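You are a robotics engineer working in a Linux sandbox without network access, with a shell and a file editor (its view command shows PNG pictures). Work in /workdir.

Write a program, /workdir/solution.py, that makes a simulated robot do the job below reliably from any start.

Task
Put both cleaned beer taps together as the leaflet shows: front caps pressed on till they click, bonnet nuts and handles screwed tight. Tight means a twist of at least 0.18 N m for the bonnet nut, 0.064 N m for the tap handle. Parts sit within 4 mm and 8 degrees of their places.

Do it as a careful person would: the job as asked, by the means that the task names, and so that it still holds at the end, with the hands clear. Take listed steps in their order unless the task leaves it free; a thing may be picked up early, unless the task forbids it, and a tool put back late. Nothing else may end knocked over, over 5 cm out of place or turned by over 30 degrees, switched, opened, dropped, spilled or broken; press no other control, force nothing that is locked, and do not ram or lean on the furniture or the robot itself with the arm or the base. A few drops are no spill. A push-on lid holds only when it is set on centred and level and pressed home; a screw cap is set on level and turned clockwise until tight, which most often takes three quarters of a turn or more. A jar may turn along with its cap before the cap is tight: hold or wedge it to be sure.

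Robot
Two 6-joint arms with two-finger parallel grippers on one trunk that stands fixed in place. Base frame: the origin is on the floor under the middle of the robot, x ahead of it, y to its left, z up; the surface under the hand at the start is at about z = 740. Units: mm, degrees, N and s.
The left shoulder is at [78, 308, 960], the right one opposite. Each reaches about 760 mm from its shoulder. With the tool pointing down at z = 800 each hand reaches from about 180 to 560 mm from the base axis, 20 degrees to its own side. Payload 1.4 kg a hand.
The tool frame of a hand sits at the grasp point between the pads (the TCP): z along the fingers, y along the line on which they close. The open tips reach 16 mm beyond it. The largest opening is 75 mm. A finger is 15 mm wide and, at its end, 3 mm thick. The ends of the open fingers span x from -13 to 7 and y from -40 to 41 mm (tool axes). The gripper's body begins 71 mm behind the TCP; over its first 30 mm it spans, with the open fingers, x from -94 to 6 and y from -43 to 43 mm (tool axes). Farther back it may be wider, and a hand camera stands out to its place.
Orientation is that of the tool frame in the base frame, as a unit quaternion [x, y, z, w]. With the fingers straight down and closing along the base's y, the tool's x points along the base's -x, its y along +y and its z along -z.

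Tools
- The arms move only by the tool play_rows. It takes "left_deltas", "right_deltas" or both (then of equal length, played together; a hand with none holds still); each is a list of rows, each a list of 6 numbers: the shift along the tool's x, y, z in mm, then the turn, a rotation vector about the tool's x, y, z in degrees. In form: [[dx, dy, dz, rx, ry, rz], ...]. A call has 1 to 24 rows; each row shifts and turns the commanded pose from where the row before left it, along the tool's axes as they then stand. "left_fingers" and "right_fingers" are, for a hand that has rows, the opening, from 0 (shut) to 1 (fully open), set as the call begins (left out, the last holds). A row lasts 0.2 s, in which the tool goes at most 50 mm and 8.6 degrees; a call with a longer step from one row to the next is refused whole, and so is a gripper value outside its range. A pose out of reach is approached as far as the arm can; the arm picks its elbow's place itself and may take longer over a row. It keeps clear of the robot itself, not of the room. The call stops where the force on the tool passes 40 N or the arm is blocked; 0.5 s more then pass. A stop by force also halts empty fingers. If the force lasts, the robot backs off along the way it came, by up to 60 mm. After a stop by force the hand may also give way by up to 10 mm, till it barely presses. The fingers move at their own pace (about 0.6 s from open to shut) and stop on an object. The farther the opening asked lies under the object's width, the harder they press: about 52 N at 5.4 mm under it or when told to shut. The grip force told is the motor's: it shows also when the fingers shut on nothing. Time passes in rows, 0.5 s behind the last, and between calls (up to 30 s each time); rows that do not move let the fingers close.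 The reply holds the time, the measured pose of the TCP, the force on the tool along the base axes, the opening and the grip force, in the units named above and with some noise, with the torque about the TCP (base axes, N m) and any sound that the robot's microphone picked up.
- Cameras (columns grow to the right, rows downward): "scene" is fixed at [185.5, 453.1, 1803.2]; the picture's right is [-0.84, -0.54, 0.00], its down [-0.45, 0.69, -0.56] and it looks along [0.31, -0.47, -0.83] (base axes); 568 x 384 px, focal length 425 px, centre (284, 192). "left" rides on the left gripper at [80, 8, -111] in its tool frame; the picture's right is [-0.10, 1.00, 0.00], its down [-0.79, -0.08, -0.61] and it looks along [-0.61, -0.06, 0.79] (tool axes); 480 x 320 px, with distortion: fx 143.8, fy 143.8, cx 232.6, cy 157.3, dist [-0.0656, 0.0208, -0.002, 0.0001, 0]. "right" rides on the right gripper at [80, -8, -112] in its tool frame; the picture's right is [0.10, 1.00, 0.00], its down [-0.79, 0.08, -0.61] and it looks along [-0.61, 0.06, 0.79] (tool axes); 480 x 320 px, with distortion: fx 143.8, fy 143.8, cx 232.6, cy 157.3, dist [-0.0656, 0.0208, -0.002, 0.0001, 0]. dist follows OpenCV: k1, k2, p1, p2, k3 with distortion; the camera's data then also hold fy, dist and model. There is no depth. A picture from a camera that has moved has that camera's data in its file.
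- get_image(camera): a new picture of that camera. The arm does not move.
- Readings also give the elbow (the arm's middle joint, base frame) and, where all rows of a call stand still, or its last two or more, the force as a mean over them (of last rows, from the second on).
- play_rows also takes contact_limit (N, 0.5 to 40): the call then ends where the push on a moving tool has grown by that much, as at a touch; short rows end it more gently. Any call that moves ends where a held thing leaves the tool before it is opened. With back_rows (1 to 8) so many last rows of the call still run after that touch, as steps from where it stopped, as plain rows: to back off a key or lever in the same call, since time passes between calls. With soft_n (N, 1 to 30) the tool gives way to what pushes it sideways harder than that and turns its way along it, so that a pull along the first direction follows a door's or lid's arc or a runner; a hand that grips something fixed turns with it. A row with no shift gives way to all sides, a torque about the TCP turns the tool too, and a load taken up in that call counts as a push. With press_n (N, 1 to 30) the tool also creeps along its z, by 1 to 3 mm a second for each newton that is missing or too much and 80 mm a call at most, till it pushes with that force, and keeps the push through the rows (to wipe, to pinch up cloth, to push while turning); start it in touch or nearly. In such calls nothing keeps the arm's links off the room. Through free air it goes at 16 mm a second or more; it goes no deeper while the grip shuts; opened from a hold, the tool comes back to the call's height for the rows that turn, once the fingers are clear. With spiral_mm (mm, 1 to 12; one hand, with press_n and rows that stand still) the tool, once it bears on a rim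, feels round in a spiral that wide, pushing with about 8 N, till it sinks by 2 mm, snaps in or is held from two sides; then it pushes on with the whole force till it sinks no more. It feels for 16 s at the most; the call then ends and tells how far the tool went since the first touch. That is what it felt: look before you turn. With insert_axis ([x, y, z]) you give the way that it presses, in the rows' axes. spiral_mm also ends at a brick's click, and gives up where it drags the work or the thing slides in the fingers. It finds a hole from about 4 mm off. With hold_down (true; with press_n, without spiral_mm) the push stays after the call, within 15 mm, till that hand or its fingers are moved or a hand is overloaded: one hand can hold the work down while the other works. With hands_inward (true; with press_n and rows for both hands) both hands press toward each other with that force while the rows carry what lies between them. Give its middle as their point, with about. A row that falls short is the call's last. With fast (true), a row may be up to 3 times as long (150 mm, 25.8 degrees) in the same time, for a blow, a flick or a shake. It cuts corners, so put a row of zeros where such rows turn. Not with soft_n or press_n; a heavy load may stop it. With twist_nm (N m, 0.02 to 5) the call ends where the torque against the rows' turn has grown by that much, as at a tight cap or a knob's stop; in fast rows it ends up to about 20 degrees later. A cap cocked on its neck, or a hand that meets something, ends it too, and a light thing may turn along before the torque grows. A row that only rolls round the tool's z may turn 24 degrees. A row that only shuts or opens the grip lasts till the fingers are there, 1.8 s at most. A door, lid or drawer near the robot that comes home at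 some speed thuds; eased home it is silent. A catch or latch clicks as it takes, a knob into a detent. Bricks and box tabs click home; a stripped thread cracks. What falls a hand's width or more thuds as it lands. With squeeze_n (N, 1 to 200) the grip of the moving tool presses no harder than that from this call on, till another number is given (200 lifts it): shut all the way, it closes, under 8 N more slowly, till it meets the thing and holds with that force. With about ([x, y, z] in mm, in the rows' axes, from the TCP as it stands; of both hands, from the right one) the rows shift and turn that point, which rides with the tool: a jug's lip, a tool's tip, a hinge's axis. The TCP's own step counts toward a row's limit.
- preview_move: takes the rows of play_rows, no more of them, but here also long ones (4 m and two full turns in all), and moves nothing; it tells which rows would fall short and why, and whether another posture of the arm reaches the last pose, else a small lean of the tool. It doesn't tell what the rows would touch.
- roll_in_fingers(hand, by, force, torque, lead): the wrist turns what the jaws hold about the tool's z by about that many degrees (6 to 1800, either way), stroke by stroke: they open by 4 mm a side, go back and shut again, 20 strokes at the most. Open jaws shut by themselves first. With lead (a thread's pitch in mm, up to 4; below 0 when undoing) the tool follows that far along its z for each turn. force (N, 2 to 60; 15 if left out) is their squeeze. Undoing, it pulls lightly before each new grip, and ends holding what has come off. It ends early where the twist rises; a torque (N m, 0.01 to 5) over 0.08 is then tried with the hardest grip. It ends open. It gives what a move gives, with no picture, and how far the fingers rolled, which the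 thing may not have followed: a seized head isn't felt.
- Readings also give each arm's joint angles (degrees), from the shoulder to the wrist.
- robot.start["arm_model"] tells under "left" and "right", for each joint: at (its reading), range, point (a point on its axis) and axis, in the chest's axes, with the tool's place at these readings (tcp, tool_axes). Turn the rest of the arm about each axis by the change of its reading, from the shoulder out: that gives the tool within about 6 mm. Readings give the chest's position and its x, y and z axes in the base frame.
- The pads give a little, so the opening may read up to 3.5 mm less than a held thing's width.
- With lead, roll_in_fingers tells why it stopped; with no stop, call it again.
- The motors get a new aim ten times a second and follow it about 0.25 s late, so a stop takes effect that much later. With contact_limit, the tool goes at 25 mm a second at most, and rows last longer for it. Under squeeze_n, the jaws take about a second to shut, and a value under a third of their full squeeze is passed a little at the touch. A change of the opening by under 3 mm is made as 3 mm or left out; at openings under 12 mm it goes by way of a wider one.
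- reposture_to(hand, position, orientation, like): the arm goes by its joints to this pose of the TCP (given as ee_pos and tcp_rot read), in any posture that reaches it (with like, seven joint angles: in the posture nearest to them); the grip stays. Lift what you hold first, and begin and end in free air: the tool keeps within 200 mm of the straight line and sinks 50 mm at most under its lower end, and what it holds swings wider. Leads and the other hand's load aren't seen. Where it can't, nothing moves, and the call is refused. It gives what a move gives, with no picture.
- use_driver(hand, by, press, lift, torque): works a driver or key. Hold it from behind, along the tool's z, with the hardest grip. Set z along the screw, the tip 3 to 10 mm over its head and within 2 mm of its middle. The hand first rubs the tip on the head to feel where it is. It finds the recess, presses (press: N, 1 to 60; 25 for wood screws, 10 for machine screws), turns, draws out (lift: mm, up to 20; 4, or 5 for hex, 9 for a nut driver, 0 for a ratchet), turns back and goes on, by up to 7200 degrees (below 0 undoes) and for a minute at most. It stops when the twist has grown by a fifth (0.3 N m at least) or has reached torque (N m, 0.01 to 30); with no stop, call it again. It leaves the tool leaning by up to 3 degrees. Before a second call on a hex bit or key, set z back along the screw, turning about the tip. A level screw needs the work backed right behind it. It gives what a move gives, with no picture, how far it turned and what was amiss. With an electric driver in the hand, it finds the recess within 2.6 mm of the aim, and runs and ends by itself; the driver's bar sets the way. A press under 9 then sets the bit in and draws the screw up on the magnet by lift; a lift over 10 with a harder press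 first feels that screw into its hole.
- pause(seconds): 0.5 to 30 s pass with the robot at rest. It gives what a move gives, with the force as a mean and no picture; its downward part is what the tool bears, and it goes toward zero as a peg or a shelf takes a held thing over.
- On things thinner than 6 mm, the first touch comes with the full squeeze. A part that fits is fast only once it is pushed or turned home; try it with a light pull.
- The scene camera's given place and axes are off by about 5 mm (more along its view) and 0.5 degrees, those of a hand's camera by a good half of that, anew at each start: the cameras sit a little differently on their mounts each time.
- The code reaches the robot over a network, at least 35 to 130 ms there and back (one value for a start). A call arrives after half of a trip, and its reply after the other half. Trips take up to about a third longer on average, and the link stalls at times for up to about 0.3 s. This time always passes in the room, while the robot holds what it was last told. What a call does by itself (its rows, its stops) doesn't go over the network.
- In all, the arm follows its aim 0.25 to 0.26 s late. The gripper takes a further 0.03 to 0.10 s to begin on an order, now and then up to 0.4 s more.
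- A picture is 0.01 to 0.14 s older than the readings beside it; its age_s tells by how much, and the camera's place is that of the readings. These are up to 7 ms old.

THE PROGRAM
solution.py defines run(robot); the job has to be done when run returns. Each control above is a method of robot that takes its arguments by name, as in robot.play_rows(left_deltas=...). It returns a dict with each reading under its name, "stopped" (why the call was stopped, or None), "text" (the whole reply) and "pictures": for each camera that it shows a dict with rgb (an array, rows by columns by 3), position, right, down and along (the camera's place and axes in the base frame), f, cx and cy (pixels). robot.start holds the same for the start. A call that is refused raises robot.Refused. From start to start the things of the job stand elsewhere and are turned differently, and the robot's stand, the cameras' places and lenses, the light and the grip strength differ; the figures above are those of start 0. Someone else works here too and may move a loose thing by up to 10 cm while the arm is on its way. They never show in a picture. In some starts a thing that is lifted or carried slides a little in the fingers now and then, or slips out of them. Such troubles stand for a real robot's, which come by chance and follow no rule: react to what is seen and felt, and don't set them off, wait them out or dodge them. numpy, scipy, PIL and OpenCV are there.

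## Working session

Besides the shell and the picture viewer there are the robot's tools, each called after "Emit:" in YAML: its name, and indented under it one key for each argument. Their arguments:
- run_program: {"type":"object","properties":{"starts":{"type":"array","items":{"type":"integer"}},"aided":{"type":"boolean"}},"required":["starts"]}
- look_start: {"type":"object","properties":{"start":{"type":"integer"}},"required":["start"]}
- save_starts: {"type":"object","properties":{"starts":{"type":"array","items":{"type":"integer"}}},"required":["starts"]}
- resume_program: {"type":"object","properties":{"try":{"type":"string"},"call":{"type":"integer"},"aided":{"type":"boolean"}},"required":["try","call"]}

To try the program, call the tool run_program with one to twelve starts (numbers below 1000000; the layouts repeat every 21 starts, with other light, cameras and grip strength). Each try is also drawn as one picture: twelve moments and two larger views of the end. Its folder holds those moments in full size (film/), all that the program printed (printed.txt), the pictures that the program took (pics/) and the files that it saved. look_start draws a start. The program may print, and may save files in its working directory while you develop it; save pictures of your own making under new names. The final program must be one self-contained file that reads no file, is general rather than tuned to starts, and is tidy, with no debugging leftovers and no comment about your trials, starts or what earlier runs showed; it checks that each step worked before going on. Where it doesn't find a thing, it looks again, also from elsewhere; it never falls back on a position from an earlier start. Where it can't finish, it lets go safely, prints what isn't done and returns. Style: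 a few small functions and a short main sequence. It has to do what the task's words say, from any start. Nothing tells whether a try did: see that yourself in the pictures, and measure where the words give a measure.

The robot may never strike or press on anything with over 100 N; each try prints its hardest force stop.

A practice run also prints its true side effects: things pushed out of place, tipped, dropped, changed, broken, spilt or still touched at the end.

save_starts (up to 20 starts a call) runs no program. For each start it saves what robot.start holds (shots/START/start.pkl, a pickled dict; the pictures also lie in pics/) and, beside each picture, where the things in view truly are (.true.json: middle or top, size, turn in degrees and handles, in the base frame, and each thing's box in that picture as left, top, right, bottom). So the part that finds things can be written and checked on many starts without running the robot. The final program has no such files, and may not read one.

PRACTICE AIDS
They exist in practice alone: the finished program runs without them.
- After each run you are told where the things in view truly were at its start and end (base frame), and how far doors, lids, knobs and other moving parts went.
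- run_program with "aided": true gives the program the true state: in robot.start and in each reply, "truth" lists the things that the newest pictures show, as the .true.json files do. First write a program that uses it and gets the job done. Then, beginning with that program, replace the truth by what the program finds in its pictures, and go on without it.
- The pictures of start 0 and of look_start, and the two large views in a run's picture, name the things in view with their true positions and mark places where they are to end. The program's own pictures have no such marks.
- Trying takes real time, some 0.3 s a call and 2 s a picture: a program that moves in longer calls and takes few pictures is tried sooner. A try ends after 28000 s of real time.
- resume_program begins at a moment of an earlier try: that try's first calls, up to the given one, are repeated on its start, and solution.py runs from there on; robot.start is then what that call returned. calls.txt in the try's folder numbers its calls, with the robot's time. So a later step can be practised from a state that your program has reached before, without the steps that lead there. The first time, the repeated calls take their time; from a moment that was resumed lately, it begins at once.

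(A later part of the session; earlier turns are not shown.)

```bash
cd /workdir/src; cat models.py arm.py move.py
```

```text
# ---------------------------------------------------------------- the station, the parts and the gripper
# The station's frame has its origin on the table, midway between the taps' necks; x points away from the robot.

LEFT, RIGHT = 1, -1
TAP_Y, BORE_Z, NECK_TOP, SPIGOT_X = 58, 100.5, 126.5, -29
BAR_TOP, SLOT_X, SLOT_Y = 128, 55.1, 112
TRAY_Y, TRAY_TOP = 300, 10
UNSEEN = (ANY, 0)


def span(middle, half):
    return middle - half, middle + half


def station_side(side):
    y, tray = side * TAP_Y, side * TRAY_Y
    return [
        box((-175, 54.7), span(tray, 100), (1, TRAY_TOP), NOT_GREEN),
        box(span(-60, 11.9), span(tray + 60, 11.9), (9, 30.3), ANY, .7),
        box(span(12, 9.8), span(tray - 40, 14.8), (9, 28.3), ANY, .7),
        box((-144, -106.5), span(tray + 60, 3.5), (9, 21.5), ANY, .5),
        rod((12, tray + 60, 9), (12, tray + 60, 22), 3.5, *UNSEEN, sides=8),
        box(span(-123, 12), span(tray, 9), (9, 17), *UNSEEN),
        rod((55, side * 100, 5), (55, side * 100, 76), 9, ANY, .3),
        box(span(SLOT_X, 3.5), span(side * SLOT_Y, 7.7), (BAR_TOP - 1, BAR_TOP + .2)),
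        rod((35.3, y, BORE_Z), (41, y, BORE_Z), 17.1, ANY, .5),
        rod((-21.3, y, BORE_Z), (36, y, BORE_Z), 13.9),
        rod((SPIGOT_X + 1, y, BORE_Z), (-20, y, BORE_Z), 9.7, ANY, .5),
        rod((SPIGOT_X, y, BORE_Z), (-27, y, BORE_Z), 8.2),
        rod((0, y, BORE_Z), (0, y, NECK_TOP), 12),
        rod((0, y, NECK_TOP - 1), (0, y, NECK_TOP + .2), 9, ANY, .5),
        rod((21.3, y, 90), (4.8, y, 46), 6, ANY, .5),
        box((15, 37), (y + side * 14, y + side * 32), (82, 105), *UNSEEN)]


STATION = Shape([box((-8.6, 91.1), span(0, 140), (1.5, 5.5), ANY, .7), box((40.2, 70), span(0, 134.7), (74.8, BAR_TOP))]
                + station_side(LEFT) + station_side(RIGHT))


def turned(profile, *look):
    """Convex body of revolution about z, from pairs of a height and a radius."""
    rings = [rod(Z * a, Z * b, (r, s)).corners for (a, r), (b, s) in zip(profile, profile[1:])]
    return Solid(np.unique(np.vstack(rings).round(6), axis=0), *look)


def hole(at, radius):
    return rod(Z * at * .9, Z * (at + np.sign(at) * .2), radius, DARK)


class Kind:
    """A kind of part; it goes on along its -z. grip: where along z it is held; width: the opening there."""

    def __init__(self, name, solids, grip, width, tilts, round=True):
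        self.name, self.shape, self.grip, self.width, self.tilts, self.round = name, Shape(solids), grip, width, tilts, round
        self.like, self.corners = (self,), np.vstack([s.corners for s in solids])
        self.half = self.corners[:, 2].max().round()
        heights = np.linspace(-self.half + width / 4, self.half - width / 4, 5)
        self.balls = np.array([(0, 0, z, min(width * .6, 25)) for z in heights])


BRASS = vec(.9, .1, -1)
PISTON = Kind("piston", [box(span(0, 5.5), span(0, 5.5), (-26, 15), BRASS), rod(Z * 14, Z * 34, 3.5, ANY, .6),
                         rod(Z * -25.9, Z * -34, (5.3, 1.5), ANY, .5), box((4, 5.7), span(0, 2.5), (-7.5, .5), DARK)], 10, 11, [90], False)
CAP = Kind("front cap", [turned([(10, 11), (8, 13.2), (-10, 13.2)]), hole(-10, 10.3)], 2, 26.5, [0, 90, 180])
LEVER = Kind("ball lever", [rod(Z * -6, Z * 34, 3.9), rod(Z * -34, Z * -16, 2.5, ANY, .5),
                            turned([(-11 - 8 * np.cos(a), 8 * np.sin(a)) for a in np.linspace(.35, 2.65, 7)])], 22, 8, [84], False)
WASHER = Kind("ball washer", [rod(Z * -6, Z * 6, 8), hole(6, 4.4), hole(-6, 4.4)], 3, 16, [0, 35, 90])
NUT = Kind("bonnet nut", [turned([(-11, 16.2), (8.5, 16.2), (11, 14)]), hole(11, 4.6), hole(-11, 12.3)], 2, 32.5, [0, 90, 180])
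COLLAR = Kind("brass collar", [rod(Z * -6, Z * 6, 10), hole(6, 4.6), hole(-6, 4.6)], 3, 20, [0, 35, 90])
HANDLE = Kind("tap handle", [turned([(-47, 8), (28, 12.8), (38, 12.5), (44, 9.5), (47, 5)]), hole(-47, 4.3)], -20, 20, [86.5])
BADGE = Kind("badge", [rod((-3, 0, 10.7), (3, 0, 10.7), 24.8, sides=32), box(span(0, 2.8), span(0, 7), (-35.5, -12))],
             10.7, 49.6, [90], False)
RINGS = WASHER.like = COLLAR.like = WASHER, COLLAR
CUPS = NUT.like = CAP.like = NUT, CAP
AHEAD = spin(-Y * 90)

PAD = vec(1, 0, 9)
FINGER = [(7, 16, 1.5), (-3.5, 16, 1.5), (7, -14, 6.3), (-29, -14, 3), (7, -54, 22.5), (-60, -54, 20)]


@functools.lru_cache(None)
def gripper(opening):
    """What the gripper hides from its own camera."""
    solids = [box((-96, 10), span(0, 46), (-92, -68), *UNSEEN), rod((-44, 0, -220), (-44, 0, -90), 31, *UNSEEN, sides=10),
              box((-96, 10), span(0, opening / 2 + 27), (-74, -52), *UNSEEN)]
    for side, piece in itertools.product((LEFT, RIGHT), (FINGER[:4], FINGER[2:])):
        solids.append(Solid([(x, side * (opening / 2 + y), z) for x, z, thick in piece for y in (0, thick)], *UNSEEN))
    return Shape(solids)


def gripper_edges(side):
    """The edges that the open gripper shows to its own camera; the right one mirrors the left."""
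    both = [[(7.6, 36.4, 8.7), (7.6, 39.3, -43.3)], [(-8.9, 36.9, 8.7), (-40.9, 38.4, -29.3)],
            [(7.6, 38.7, 14.7), (7.6, 43.8, -13.7), (7.6, 60, -53), (7.6, 60.7, -61.3)]]
    lines = both + [np.multiply(line, (1, -1, 1)) for line in both] + [
        [(-38.5, 27.4, -86), (-38.5, 27.4, -108)], [(-35, -26.6, -86), (-35, -26.6, -108)],
        [(3, -56, -66.8), (-29, -56, -66.8)], [(7.1, -2, -74.7), (7.1, -22, -74.7)], [(7.1, 5, -64.6), (7.1, 26, -64.6)]]
    return Shape([], [edge(*np.multiply(ends, (1, side, 1))) for line in lines for ends in zip(line, line[1:])])


@functools.lru_cache(None)
def hand_balls(opening):
    """Balls (x, y, z, radius) that cover the hand with room to spare, but for the finger tips."""
    finger = [(6, 1, 15, 1), (1.5, 1, 15, 1), (-2.5, 1, 15, 1), (5, 1.5, 8, 2), (-1, 1.5, 8, 2), (-8, 1.5, 8, 2),
              (4, 2, 0, 3.5), (-5, 2, 0, 3.5), (-14, 2, 0, 3.5), (3, 3, -10, 5), (-10, 3, -10, 5), (-22, 3, -10, 5)]
    finger += [(x, 5, -22, 8) for x in (1, -15, -31)] + [(x, 8, -37, 12) for x in (-2, -22, -42)]
    finger += [(x, 12, -57, 17) for x in (-5, -30, -55, -75)]
    balls = [(x, side * (opening / 2 + y), z, r) for x, y, z, r in finger for side in (LEFT, RIGHT)]
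    balls += [(x, y, -81, 22) for x in (-6, -31, -57, -82) for y in (-32, 0, 32)]
    balls += [(-44, 0, -115, 38), (-44, 0, -165, 46), (-44, 0, -200, 46), (84, 0, -116, 27)]
    return np.array(balls + [(x, 0, -150 + x * .35, 14) for x in (0, 25, 50)], float)


# ---------------------------------------------------------------- the arms

JOINTS = [0, 1, 3, 4, 5, 6]


class Trouble(Exception):
    """A step did not go as planned."""


def wrapped(angle):
    return (angle + 180) % 360 - 180


class Chain:
    """Kinematics of one arm as its motors see it, in the robot's base frame."""

    def __init__(self, start, name):
        model = start["arm_model"][name]
        chest = frame(start["chest position"], np.transpose(start["chest axes"]))
        self.at = np.array(model["at"])[JOINTS]
        self.limits = np.array(model["range"])[JOINTS].T
        self.points = apply(chest, model["point"])[JOINTS]
        self.axes = unit(np.array(model["axis"])[JOINTS] @ chest[:3, :3].T)
        self.tcp = chest @ frame(model["tcp"], Rotation.from_matrix(np.transpose(model["tool_axes"])).as_matrix())

    def links(self, q):
        """Tool pose, and the joints' points and axes."""
        T, points, axes = np.eye(4), [], []
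        for point, axis, angle in zip(self.points, self.axes, q - self.at):
            points.append(apply(T, point))
            axes.append(T[:3, :3] @ axis)
            R = turn(axis * angle)
            T = T @ frame(point - R @ point, R)
        return T @ self.tcp, np.array(points), np.array(axes)

    def pose(self, q):
        return self.links(q)[0]

    def jacobian(self, q, at=(0, 0, 0)):
        T, points, axes = self.links(q)
        return np.vstack([np.radians(np.cross(axes, apply(T, at) - points)).T, axes.T])

    def load(self, q):
        """Torque of the arm's own weight on each joint, N m."""
        T, p, axes = self.links(q)
        centres = np.array([p[0], (p[1] + p[2]) / 2, (p[2] + p[3]) / 2, (p[3] + p[4]) / 2, p[5], apply(T, (-42, 0, -100))])
        weights = np.triu(np.ones((6, 6))) * vec(0, 1.47, .98, .47, .4, .7) * 9.81e-3
        levers = weights @ centres - weights.sum(1)[:, None] * p
        return levers[:, 0] * axes[:, 1] - levers[:, 1] * axes[:, 0]

    def solve(self, T):
        """Joint angles for one or many tool poses, and the degrees left to the nearest limit."""
        p, axes = self.points, self.axes
        wrist = p[5] + axes[5] * (axes[5] @ (p[4] - p[5]))

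        def in_plane(T):
            """The wrist's place and axes in the arm's upright plane, as complex numbers."""
            M = T @ inv(self.tcp)
            w, roll = M[..., :3, :3] @ wrist + M[..., :3, 3] - p[0], M[..., :3, :3] @ axes[5]
            out = unit(w * (1, 1, 0))
            flat = lambda v: (v * out).sum(-1) + 1j * v[..., 2]
            pitch = flat(roll) / abs(flat(roll))
            swing = np.einsum("...i,...ij->...j", out * pitch.imag[..., None] - Z * pitch.real[..., None], M[..., :3, :3])
            return (flat, flat(w), pitch, np.arctan2(out[..., 1], out[..., 0]) * np.sign(axes[0, 2]),
                    -np.arcsin((roll * np.cross(Z, out)).sum(-1).clip(-1, 1)),
                    -np.arctan2(np.cross(axes[4], swing) @ axes[5], swing @ axes[4]))

        flat, w0, pitch0, *angles0 = in_plane(self.tcp)
        _, w, pitch, *angles = in_plane(T)
        upper, fore = flat(p[2] - p[1]), flat(p[3] - p[2])
        reach = w - (w0 - flat(p[3] - p[0])) * pitch / pitch0 - flat(p[1] - p[0])
        bend = np.arccos(np.clip((abs(reach) ** 2 - abs(upper) ** 2 - abs(fore) ** 2) / (2 * abs(upper * fore)), -1, 1))
        elbow = bend + np.angle(fore / upper)
        shoulder = -np.angle(reach / (upper + fore * np.exp(-1j * elbow)))
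        base, swing, roll = (a - a0 for a, a0 in zip(angles, angles0))
        q = wrapped(self.at + np.degrees(np.stack([base, shoulder, elbow, -np.angle(pitch / pitch0) - shoulder - elbow, swing, roll], -1)))
        return q, np.minimum(np.minimum(q - self.limits[0], self.limits[1] - q).min(-1), (np.degrees(bend) - 12) / 2)


class Calibration:
    """Kalman filter for where the tool and its camera truly are in the station's frame."""

    BASE, ZERO, BEND, MOUNT, WANDER = (slice(i, i + 6) for i in range(0, 30, 6))
    SPREAD = np.r_[15, 15, 5, .7, .7, 1.5, 1.5, 1.5, 1.5, 2.5, 2, 2, 0, .15, .25, .6, .4, .3,
                   2.5, 2, 3, .35, .35, .35, .8, .8, .8, .2, .2, .2]

    def __init__(self, chain, station, mount):
        self.chain, self.base, self.nominal_mount = chain, inv(station), mount
        self.x, self.P = np.zeros(30), np.diag(self.SPREAD ** 2)
        self.last = chain.at

    def tool(self, q, x=None):
        x = self.x if x is None else x
        T = self.chain.pose(q + x[self.ZERO] + x[self.BEND] * self.chain.load(q))
        return nudged(self.base @ nudged(T, x[self.BASE], self.chain.points[0]), x[self.WANDER])

    def mount(self, x=None):
        return nudged(self.nominal_mount, (self.x if x is None else x)[self.MOUNT])

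    def rough(self, T):
        """Joint angles and their margins for many poses at once."""
        q, margin = self.chain.solve(inv(nudged(np.eye(4), self.x[self.BASE], self.chain.points[0])) @ inv(self.base) @ T)
        return q - self.x[self.ZERO], margin - 3

    def solve(self, T):
        q = self.rough(T)[0]
        for _ in range(3):
            aim = self.chain.pose(q)
            q = q + self.chain.solve(aim @ inv(self.tool(q)) @ T)[0] - self.chain.solve(aim)[0]
        if abs(step_to(self.tool(q), T)).max() > 1 or (q != q.clip(*self.chain.limits)).any():
            raise Trouble("a pose is out of reach")
        return q

    def travel(self, q):
        """What the model leaves unexplained is forgotten as the arm moves on."""
        keep = np.ones(30)
        keep[self.WANDER] = .9 * np.exp(-norm(q - self.last) / 30)
        self.x, self.last = self.x * keep, q
        self.P = self.P * np.outer(keep, keep) + np.diag(self.SPREAD ** 2 * (1 - keep ** 2))

    def sight(self, picture, shape, camera, doubt=0.):
        """Matches a shape in whose frame the camera should be at camera(x); gives the match and the update."""
        picture.pose = camera(self.x)
        H = np.array([step_to(picture.pose, camera(self.x + .01 * e)) * 100 for e in np.eye(30)]).T
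        extra = np.diag(vec(1, 1, 1, .3, .3, .3) * doubt) ** 2
        S = H @ self.P @ H.T + extra
        match = Match([picture], shape, np.eye(4), np.linalg.cholesky(S) * 1.3, picture.eye)
        found = inv(match.pose) @ picture.pose
        gain = self.P @ H.T @ np.linalg.inv(S)
        after = np.linalg.inv(np.linalg.inv(S) + match.information)
        return match, gain @ step_to(picture.pose, found), gain @ (S - after) @ gain.T

    def learn(self, match, dx, dP):
        self.match = match
        if match.support > .4:
            self.x, self.P = self.x + dx, self.P - dP
        return match.support > .4


class Arm:
    """Moves one arm to true poses in the station's frame, in spite of the friction in its soft joints."""

    SAG = vec(0, .15, .35, -.15, 0, 0)
    KNEE = vec(.13, .1, .16, .2, .08, .14)
    GAIN = vec(.92, .95, .98, .86, .73, .89)
    SCATTER = vec(.07, .13, .17, .12, .07, .07)
    STIFFNESS = np.radians(vec(80, 80, 80, 10, 10, 10))

    def __init__(self, robot, side, station):
        self.robot, self.side, self.name = robot, side, "left" if side == LEFT else "right"
        self.chain = Chain(robot.start, self.name)
        self.read(robot.start)
        self.command, self.calls, self.held = None, 0, None
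        picture = Picture(robot.start["pictures"][self.name])
        self.model = Calibration(self.chain, station, inv(self.chain.pose(self.q)) @ picture.pose)
        self.model.learn(*self.model.sight(picture, gripper_edges(side), self.model.mount))

    def read(self, reply):
        told = frame(reply[self.name + "_ee_pos"], Rotation.from_quat(reply[self.name + "_tcp_rot"]).as_matrix())
        q = np.array(reply[self.name + "_joint angles"])[JOINTS]
        J = self.chain.jacobian(q)
        self.q = q + np.linalg.solve(J.T @ J + np.eye(6), J.T @ step_to(self.chain.pose(q), told))
        self.reply, self.width = reply, reply[self.name + "_gripper_width"]

    @property
    def pose(self):
        return self.model.tool(self.q)

    def picture(self, screens):
        """A new picture, placed by the station's edges in it; the calibration learns from it."""
        picture, model = Picture(self.robot.get_image(camera=self.name)["pictures"][self.name]), self.model
        model.travel(self.q)
        picture.screens = screens + [(gripper(round(self.width)), self.pose, 2)]
        picture.placed = model.learn(*model.sight(picture, STATION, lambda x: model.tool(self.q, x) @ model.mount(x)))
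        picture.pose = self.pose @ model.mount()
        picture.screens = [(gripper(round(self.width)), self.pose, 1)]
        return picture

    def friction(self, q):
        """How far each joint's aim has to lead before the joint moves."""
        _, points, axes = self.chain.links(q)
        out = (points[2:4] - points[1]) @ np.cross(axes[1], Z)
        return vec(.42, np.clip(.51 + .00176 * out.sum(), .6, 1.8), .98, .98, .75, .78)

    def reposture(self, q):
        """Goes by the joints; after this the commanded pose is known exactly."""
        T = self.chain.pose(q - self.SAG)
        self.read(self.robot.reposture_to(hand=self.name, position=T[:3, 3].tolist(), like=np.insert(q, 2, 0).tolist(),
                                          orientation=Rotation.from_matrix(T[:3, :3]).as_quat().tolist()))
        self.command, self.calls = T, 0

    def rest(self):
        """Takes all strain off the joints."""
        self.reposture(self.q)

    def rows(self, rows, **options):
        self.read(self.robot.play_rows(**{self.name + "_deltas": rows}, **options))
        self.calls += 1
        stopped = self.reply["stopped"]
        if stopped:
            self.rest()
            raise Trouble(stopped)

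    def play(self, aims, **options):
        rows = []
        for q in aims:
            step = step_to(self.command, self.chain.pose(np.clip(q - self.SAG, *self.chain.limits)))
            n = int(max(norm(step[:3]) / 48, norm(step[3:]) / 8.4)) + 1
            for _ in range(n):
                rows.append((step.reshape(2, 3) / n @ self.command[:3, :3]).ravel().tolist())
                self.command = nudged(self.command, step / n)
        for i in range(0, len(rows), 24):
            self.rows(rows[i:i + 24], **options)

    def fingers(self, opening, squeeze=200):
        self.rows([[0] * 6], squeeze_n=squeeze, **{self.name + "_fingers": min(opening / 75, 1)})

    def follow(self, poses):
        """One pose for each row; every joint's aim leads by its friction."""
        path = [self.q] + [self.model.solve(T) for T in poses]
        lead, aims = np.zeros(6), []
        for a, b in zip(path, path[1:]):
            lead = np.clip(lead + (b - a) / .15, -1, 1)
            aims.append(b + lead * self.friction(b))
        self.play(aims + [aims[-1], path[-1]])

    def line(self, *goals, speed=30):
        if self.calls > 12:
            self.rest()
        self.follow(glide([self.pose, *goals], speed))

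    def bearing(self, q, force, at):
        """How far each joint's aim has to lead for the tool's point `at` to press with this force."""
        return np.degrees(force @ self.chain.jacobian(q, at)[:3]) / 1000 / self.STIFFNESS

    def pulse(self, dq, extra=0):
        """A small step of some joints while the others stick."""
        beyond = self.KNEE * np.log(np.expm1(np.clip(abs(dq) / self.GAIN / self.KNEE, .01, 200)))
        aim = self.q + np.sign(dq) * (self.friction(self.q) + beyond + extra)
        self.play([aim, aim, self.q + dq * .8])

    def best_step(self, error, tolerance, at):
        """Joint step with the least expected error; joints that would only add scatter stay still."""
        J = np.array([step_to(self.pose @ frame(at), self.model.tool(self.q + .1 * e) @ frame(at)) * 10 for e in np.eye(6)]).T
        A, b = J / tolerance[:, None], error / tolerance
        gain = (A ** 2).sum(0)
        best = (b @ b, np.zeros(6))
        for used in map(np.array, list(itertools.product((False, True), repeat=6))[1:]):
            dq, B = np.zeros(6), A[:, used]
            dq[used] = np.linalg.solve(B.T @ B + np.diag(.04 * gain[used]), B.T @ b)
            cost = ((b - A @ dq) ** 2).sum() + gain[used] @ (self.SCATTER ** 2 + .04 * dq ** 2)[used]
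            best = min(best, (cost, dq), key=lambda c: c[0])
        return best[1]

    def settle(self, goal, tolerance, at=PAD, lean=1.2):
        """Pulses until the tool's point `at` is within the tolerance along each axis."""
        tolerance, extra = np.r_[np.broadcast_to(tolerance, 3), [lean] * 3], np.zeros((2, 6))
        for _ in range(12):
            error = step_to(self.pose @ frame(at), goal @ frame(at))
            dq = self.best_step(error, tolerance, at) * (abs(error) > tolerance).any()
            if not dq.any():
                return
            before, way = self.q, (dq > 0).astype(int)
            self.pulse(dq, extra[way, range(6)])
            extra[way, range(6)] += np.clip(.6 * (dq - self.q + before) * np.sign(dq), -.3, .3)
```

```bash
cd /workdir/src; cat find.py bench.py rec.py aid.py
```

```text
# ---------------------------------------------------------------- finding the station and the loose parts

TABLE_Z = 740
CELL = 2


def grid(x, y):
    return np.stack(np.meshgrid(np.arange(*x, CELL), np.arange(*y, CELL), 0., indexing="ij"), -1)[:, :, 0]


GRID = grid((-256, 280), (-580, 580))


def ground(points):
    """Height of the table, the tray or the plate under each point."""
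    x, y = points[..., 0], abs(points[..., 1])
    return TRAY_TOP * ((abs(x + 60) < 115) & (abs(y - TRAY_Y) < 100)) + 5.5 * ((abs(x - 41.2) < 50) & (y < 140))


def disc(radius):
    return cv2.getStructuringElement(cv2.MORPH_ELLIPSE, (radius // CELL * 2 + 1,) * 2)


def log_colours(picture, points):
    return np.log(picture.colours(picture.pixels(points)).clip(0) + 15)


def find_station(picture):
    """The station's pose in the robot's frame, from the gaps that its trays and plate leave in the green mat."""
    area, near = grid((50, 950), (-850, 750)) + Z * (TABLE_Z + 8), grid((-240, 140), (-480, 480))
    colours = log_colours(picture, area)
    green = (colours[..., 1] - np.maximum(colours[..., 0], colours[..., 2])).clip(0, .17)
    green = (green - cv2.blur(green, (45, 45))) * picture.inside(picture.pixels(area))
    best = (0, None)
    for yaw in range(-16, 17, 4):
        mat = np.float32(ground(near @ turn(Z * yaw)) == 0)
        _, score, _, (j, i) = cv2.minMaxLoc(cv2.matchTemplate(green, mat - cv2.blur(mat, (45, 45)), cv2.TM_CCORR))
        best = max(best, (score, frame(area[i, j] - near[0, 0] - Z * 8, turn(Z * yaw))), key=lambda b: b[0])
    pose = Match([picture], STATION, best[1], np.diag([6, 6, 1, .3, .3, 1.5])).pose
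    return frame((*pose[:2, 3], TABLE_Z), turn(Z * turn_of(pose[:3, :3])))


class Part:
    def __init__(self, kind, pose, support=1., evidence=0.):
        self.kind, self.pose, self.support, self.evidence = kind, pose, support, evidence
        self.in_hand, self.fitted = None, False

    @property
    def place(self):
        return self.pose[:3, 3]

    def overlaps(self, other):
        return any(a.kind.shape.gaps(local(a.pose, [b.place]), 50)[0] < b.kind.balls[0, 3] / 2 for a, b in ((self, other), (other, self)))


class Map:
    """The bench from above. walls: the distance of each cell from large things that stand on the mat."""

    def __init__(self, pictures):
        heights = ground(GRID)
        floor, mat = GRID + Z * heights[..., None], heights == 0
        surfaces = [cv2.erode(np.uint8(heights == h), disc(2)) for h in np.unique(heights)]
        self.layers, bare = [], ~mat
        for picture in pictures:
            sight = unit(floor - picture.eye)
            seen = picture.inside(picture.pixels(floor)) & (sight[..., 2] < -.33)
            seen[seen] = ~picture.screened(floor[seen] + sight[seen] * 1.5 + Z * 2)
            colours = log_colours(picture, floor)
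            light, hue = sum(self.contrast(colours, np.float32(seen * surface)) for surface in surfaces)
            weight = seen * sum(surfaces) * -sight[..., 2] ** 3 * (picture.f / norm(floor - picture.eye)) ** 2
            self.layers.append((np.float32(sight / sight[..., 2:])[..., 1::-1], np.float32(weight), light, hue))
            green = colours @ vec(-.5, 1, -.5)
            bare |= seen & (green > .42 * np.percentile(np.r_[green[seen & mat], .3], 70))
        large = cv2.morphologyEx(np.uint8(~bare & (GRID[..., 0] > 55)), cv2.MORPH_OPEN, disc(30))
        self.walls = cv2.distanceTransform(1 - large, cv2.DIST_L2, 5).clip(0, 200) * CELL

    @staticmethod
    def contrast(colours, mask):
        """How much each cell of a surface differs in light and in hue from the surface around it."""
        trust = mask
        for size in ((51, 51), (41, 41), (25, 25)):
            change = colours - cv2.blur(colours * trust[..., None], size) / (cv2.blur(trust, size)[..., None] + 1e-6)
            light = change @ np.full(3, 1 / 3, np.float32)
            hue = norm(change - light[..., None])
            trust = mask / (1 + ((np.maximum(light, -.7 * light) ** 2 + 9 * hue ** 2) / .15 ** 2) ** 2)
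        return mask * np.array([light, hue])

    def solid(self, height, dark):
        """How surely something fills each cell at this height; dark weighs what is darker than the ground."""
        cells, sums = np.float32((GRID - GRID[0, 0])[..., 1::-1]), 0
        for slope, weight, light, hue in self.layers:
            odd = np.maximum((1 - dark) * light, -dark * light) ** 2 + (4 * hue) ** 2
            sums = sums + cv2.remap(np.dstack([weight * np.log(.05 + odd / (odd + .05)), weight]),
                                    (cells - height * slope) / CELL, None, cv2.INTER_LINEAR)
        return np.exp((sums[..., 0] - .03) / (sums[..., 1] + .01))

    def blobs(self, kind, rests, height, dark):
        """The poses in which a part would fill a blob, the likeliest first."""
        solid, scores = self.solid(height, dark), []
        for rest in rests:
            inner = np.zeros((2 * int(kind.half / CELL) + 17,) * 2, np.float32)
            for piece in kind.shape.solids:
                cells = apply(rest, piece.corners)[:, 1::-1] / CELL + len(inner) // 2
                cv2.fillConvexPoly(inner, cv2.convexHull(np.int32(cells * 16)), 1, shift=4)
            outer = cv2.dilate(inner, disc(8)) - inner
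            scores.append(cv2.filter2D(solid, -1, inner / inner.sum() - outer / outer.sum()))
        scores = np.float32(scores) * (self.walls > 8)
        best = scores.max(0)
        peaks = np.argwhere((best == cv2.dilate(best, disc(14))) & (best > .08))
        return [resting(kind, rests[scores[:, i, j].argmax()], GRID[i, j]) for i, j in sorted(peaks, key=lambda p: -best[tuple(p)])]


def rests(kind, step):
    """The ways in which a part can lie, at headings a step apart."""
    return [spin(Z * yaw) @ spin(-Y * tilt) for tilt in kind.tilts
            for yaw in range(0, 1 if tilt % 180 == 0 else 180 if kind in RINGS and tilt == 90 else 360, step)]


def resting(kind, rest, place):
    return shifted(rest, vec(*place[:2], ground(place) - apply(rest, kind.corners)[:, 2].min()))


def locate(pictures, kind, pose, spread, **options):
    """The part of this kind that rests near this pose."""
    upright = abs(pose[2, 2]) > .995
    freedom = (1, 1, .2, .3, .3, .001 if kind.round else 1) if upright else (1, 1, .7, 1.5, 1.5, 4 if kind.half < 20 else 2)
    match = Match(pictures, kind.shape, pose, np.diag(freedom) * spread, **options)
    return Part(kind, match.pose, match.support, (match.support - .22) * match.seen ** .5)


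def identify(pictures, kind, pose):
    """The part that fits best where one like this seemed to be."""
    place = pose[:3, 3]
    if kind in RINGS + CUPS:
        guesses = [(k, resting(k, rest, place)) for k in kind.like for rest in rests(k, 30 if k is CAP else 45)]
    elif place[2] - ground(place) < 15:
        guesses = [(kind, nudged(pose, vec(*pose[:3, 2] * along, 0, 0, yaw))) for along in (-14, 0, 14) for yaw in (0, 180)]
    else:
        guesses = [(kind, nudged(pose, vec(0, 0, 0, 0, 0, yaw))) for yaw in (-15, 0, 15)]
    pictures = [p for p in pictures if p.inside(p.pixels(place), 8) and not p.screened(place[None] + Z * 5)[0]]
    pictures = [p.toward(place, 15 + kind.half) for p in sorted(pictures, key=lambda p: norm(p.eye - place))[:4]]
    rough = [locate(pictures, *guess, 3 + kind.half / 20, most=240, limits=(16, 3)) for guess in guesses]
    fine = [locate(pictures, part.kind, part.pose, 1.5) for part in sorted(rough, key=lambda part: -part.evidence)[:3]]
    return max(fine, key=lambda part: part.evidence)


def holders(side):
    """Where the parts stand that have a holder on the tray."""
    y = side * TRAY_Y
    return [(PISTON, frame((-130, y + 60, 27)) @ AHEAD), (LEVER, frame((-60, y + 60, 48))),
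            (HANDLE, frame((12, y + 60, 57))), (BADGE, frame((12, y - 40, 47)))]


def find_parts(pictures, known):
    """The map of the bench, and the known parts with those that the pictures show."""
    parts = list(known)

    def missing(kind):
        return 2 * len(kind.like) - sum(part.kind in kind.like for part in parts)

    def add(candidates):
        for part in sorted(candidates, key=lambda part: -part.evidence):
            if part.support > .3 and missing(part.kind) and not any(map(part.overlaps, parts)):
                parts.append(part)
                for picture in pictures:
                    picture.screens.append((part.kind.shape, part.pose, 1))

    add([identify(pictures, kind, pose) for kind, pose in holders(LEFT) + holders(RIGHT) if missing(kind)])
    bench_map, candidates = Map(pictures), []
    for kind, height, dark in ((COLLAR, 8, .1), (CAP, 21, 0), (HANDLE, 7, .7), (PISTON, 7, .1), (LEVER, 7, .1), (BADGE, 5, .3)):
        if missing(kind):
            poses = bench_map.blobs(kind, rests(kind, 15) if kind.half > 20 else [np.eye(4)], height, dark)
            poses = [pose for pose in poses if not any(map(Part(kind, pose).overlaps, parts))]
            candidates += [identify(pictures, kind, pose) for pose in poses[:missing(kind) + 8]]
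    add(candidates)
    return bench_map, parts
# ---------------------------------------------------------------- what stands where, and ways past it

PLAY = 14
SPINS = np.array([spin(Z * angle) for angle in range(0, 360, 10)])
LEANS = np.array([tool((0, 0, 0), 0, angle) @ frame(-PAD) for angle in range(-180, 180, 5)])
ALL_ROUND, FROM_BOTH_ENDS = ((spins[:, None] @ LEANS).reshape(-1, 4, 4) for spins in (SPINS, SPINS[::18]))


class Bench:
    """The two arms and the parts that are known."""

    def __init__(self, robot, station):
        self.robot, self.parts = robot, []
        self.arms = {side: Arm(robot, side, station) for side in (LEFT, RIGHT)}

    def look(self, arm, at=None):
        if arm.held:
            arm.held.pose = arm.pose @ arm.held.in_hand
        picture = arm.picture([(p.kind.shape, p.pose, 1.5) for p in self.parts])
        picture.screens += [(STATION, np.eye(4), -1)] + [(p.kind.shape, p.pose, 0) for p in self.parts if p is not at]
        return picture

    def clearance(self, poses, balls, but=(), most=20):
        """The least gap between the balls and anything else, for each pose of their frame."""
        points = (balls[:, :3] @ poses[:, :3, :3].transpose(0, 2, 1) + poses[:, None, :3, 3]).reshape(-1, 3)
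        reach = most + balls[:, 3].max()
        gaps = np.minimum(points[:, 2], STATION.gaps(points, reach))
        for part in self.parts:
            if part.in_hand is None and part not in but:
                gaps = np.minimum(gaps, part.kind.shape.gaps(apply(inv(part.pose), points), reach))
        return (gaps.reshape(len(poses), -1) - balls[:, 3]).min(1).clip(None, most)

    def travel(self, arm, goal):
        """Goes to the goal by the shortest way that keeps well clear."""
        start, balls = arm.pose, hand_balls(round(arm.width))
        if arm.held:
            balls = np.vstack([balls, np.c_[apply(arm.held.in_hand, arm.held.kind.balls[:, :3]), arm.held.kind.balls[:, 3]]])
        ends = self.clearance(np.array([start, goal]), balls)
        lifts = [vec(-back, 0, up) for back in (0, 50, 110) for up in (0, 40, 90, 150)]
        ways = [[start, shifted(start, a), shifted(goal, b), goal] for a in lifts for b in lifts]
        for way in sorted(ways, key=lambda way: norm(np.diff(np.array(way)[:, :3, 3], axis=0)).sum()):
            poses = glide(way, 18)
            away = cdist(poses[:, :3, 3], [start[:3, 3], goal[:3, 3]])
            if (arm.model.rough(poses)[1].min() > 0
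                    and (self.clearance(poses, balls) > np.minimum((ends - 1 + away / 6).min(1), 18)).all()):
                return arm.line(*way[1:], speed=40)
        raise Trouble("no clear way")

    def awkward(self, arm, poses, opening, but):
        """How awkward each tool pose is for the arm; endless where it is out of reach or touches something."""
        q, margin = arm.model.rough(poses)
        gap = np.zeros(len(poses))
        if (margin > 1).any():
            gap[margin > 1] = self.clearance(poses[margin > 1], hand_balls(round(opening)), but, 8)
        pitch, roll = np.degrees(np.arccos(-poses[:, 2, 2].clip(-1, 1))), np.degrees(np.arcsin(poses[:, 2, 1].clip(-1, 1)))
        cost = (15 / margin.clip(1) + 2 / gap.clip(.1) + ((pitch - 42) / 20) ** 2 + (roll / 20) ** 2
                + ((q[:, 4] - 90) / 60) ** 2 + (q[:, 5] / 90) ** 2)
        return np.where(gap > 0, cost, np.inf)

    def grips(self, arm, part):
        """The ways to take a part, as tool poses in its frame, and their costs; the best first."""
        kind = part.kind
        poses = part.pose @ frame(Z * kind.grip) @ (ALL_ROUND if kind.round else FROM_BOTH_ENDS)
        poses = poses[poses[:, 2, 2] < -.3]
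        tips = np.array([(x, y * (kind.width + PLAY) / 2, 16, 0) for x in (7, -3.5) for y in (1, -1)])
        short = 2 - self.clearance(poses, tips, [part], 2)
        poses[:, 2, 3] += short
        cost = (self.awkward(arm, poses, kind.width + PLAY, [part]) + np.where(short < 5, short / 3, np.inf)
                + 15 / arm.model.rough(frame(Z * 60) @ poses)[1].clip(1e-3))
        order = np.argsort(cost)[:(cost < 100).sum()]
        return inv(part.pose) @ poses[order], cost[order]

    def plan(self, part, seat, lift, arms):
        """The best (cost, arm, grip, seat) to bring a part down to the seat from lift above it."""
        seats = seat @ (SPINS if part.kind.round else SPINS[:1])
        best = (np.inf, None, None, None)
        for arm in arms:
            grips, costs = self.grips(arm, part)
            _, distinct = np.unique(grips[:, 2, :3].round(1), axis=0, return_index=True)
            for i in sorted(distinct):
                if costs[i] < best[0]:
                    total = costs[i] + sum(self.awkward(arm, seats @ frame(Z * up) @ grips[i], part.kind.width + 6, [part])
                                           for up in (0, lift)) / 2
                    best = min(best, (total.min(), arm, grips[i], seats[total.argmin()]), key=lambda plan: plan[0])
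        return best


import pickle, time, traceback
class Rec:
    """dev only: records calls"""
    def __init__(s, robot):
        s._r = robot; s.start = s.start0 = robot.start; s.calls0 = 0; s.Refused = robot.Refused; s.log = []; s.notes = []
    def __getattr__(s, name):
        f = getattr(s._r, name)
        def g(**kw):
            r = f(**kw)
            s.log.append((name, kw, dict(r)))
            return r
        return g
    def note(s, *a): s.notes.append((len(s.log),) + a)
    def save(s): pickle.dump(dict(start=s.start, log=s.log, notes=s.notes), open('log.pkl', 'wb'))
def run(robot):
    R = Rec(robot); t = time.time()
    try: main(R)
    except Exception: traceback.print_exc()
    R.save(); print('real', round(time.time() - t), 'cpu', round(time.process_time()))
KINDS = {'valve piston': PISTON, 'front cap': CAP, 'ball lever': LEVER, 'ball washer': WASHER, 'bonnet nut': NUT, 'brass collar': COLLAR, 'tap handle': HANDLE, 'beer badge': BADGE, 'water badge': BADGE}
AHEAD = spin(-Y * 90)
def origin(truth):
    lv = [t['centre'] for t in truth if t['name'] == 'ball lever'][0]
    return np.array([lv[0] + 60, lv[1] - (360 if lv[1] > 0 else -240), 740.])
def true_pose(t, O):
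    T = frame(np.array(t['centre']) - O, turn(Z * t['yaw']) @ turn(X * t.get('tilt', 0)) @ turn(Z * 90))
    if KINDS[t['name']] is HANDLE and T[2, 2] < .5: T = frame(T[:3, 3], turn(Z * 90) @ T[:3, :3])
    if KINDS[t['name']] is CAP and T[0, 2] > .5: T = T @ spin(X * 180)
    if KINDS[t['name']].round and abs(T[2, 2]) < .98: T = T @ spin(Z * np.degrees(np.arctan2(T[2, 1], T[2, 0])))
    return T @ AHEAD if KINDS[t['name']] is PISTON else T
def fmt(v, n=1): return '[' + ' '.join(f'{x:.{n}f}' for x in np.ravel(v)) + ']'
def aided_bench(robot):
    O = robot.O = origin(robot.start['truth']); robot.note('O', O)
    b = Bench(robot, frame(O))
    b.parts = [Part(KINDS[t['name']], true_pose(t, O)) for t in robot.start['truth'] if t['name'] in KINDS]
    return b
def truth(robot, kind, near):
    T = [t for t in robot.log[-1][2].get('truth', []) if KINDS.get(t['name']) is kind]
    if not T: return None
    t = min(T, key=lambda t: norm(t['centre'] - robot.O - near))
    return f"{fmt(t['centre'] - robot.O, 0)} y{t['yaw']:.0f} t{t.get('tilt', 0):.0f}"
_look = Bench.look
def look(self, arm, at=None, tag=''):
    p = _look(self, arm, at)
    self.robot.note('pic', arm.name, tag, p.pose, arm.pose, arm.width, arm.model.match.support, [(q.kind.name, q.pose) for q in self.parts])
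    all_truth(self.robot, self)
    return p
Bench.look = look

def all_truth(robot, b):
    """dev: add parts that the first pictures did not show"""
    for t in robot.log[-1][2].get('truth', []):
        if t['name'] in KINDS:
            T = true_pose(t, robot.O); k = KINDS[t['name']]
            if sum(p.kind is k for p in b.parts) < 2 and all(norm(p.pose[:3, 3] - T[:3, 3]) > 15 for p in b.parts if p.kind is k) and T[2, 3] < 60:
                b.parts.append(Part(k, T))
```

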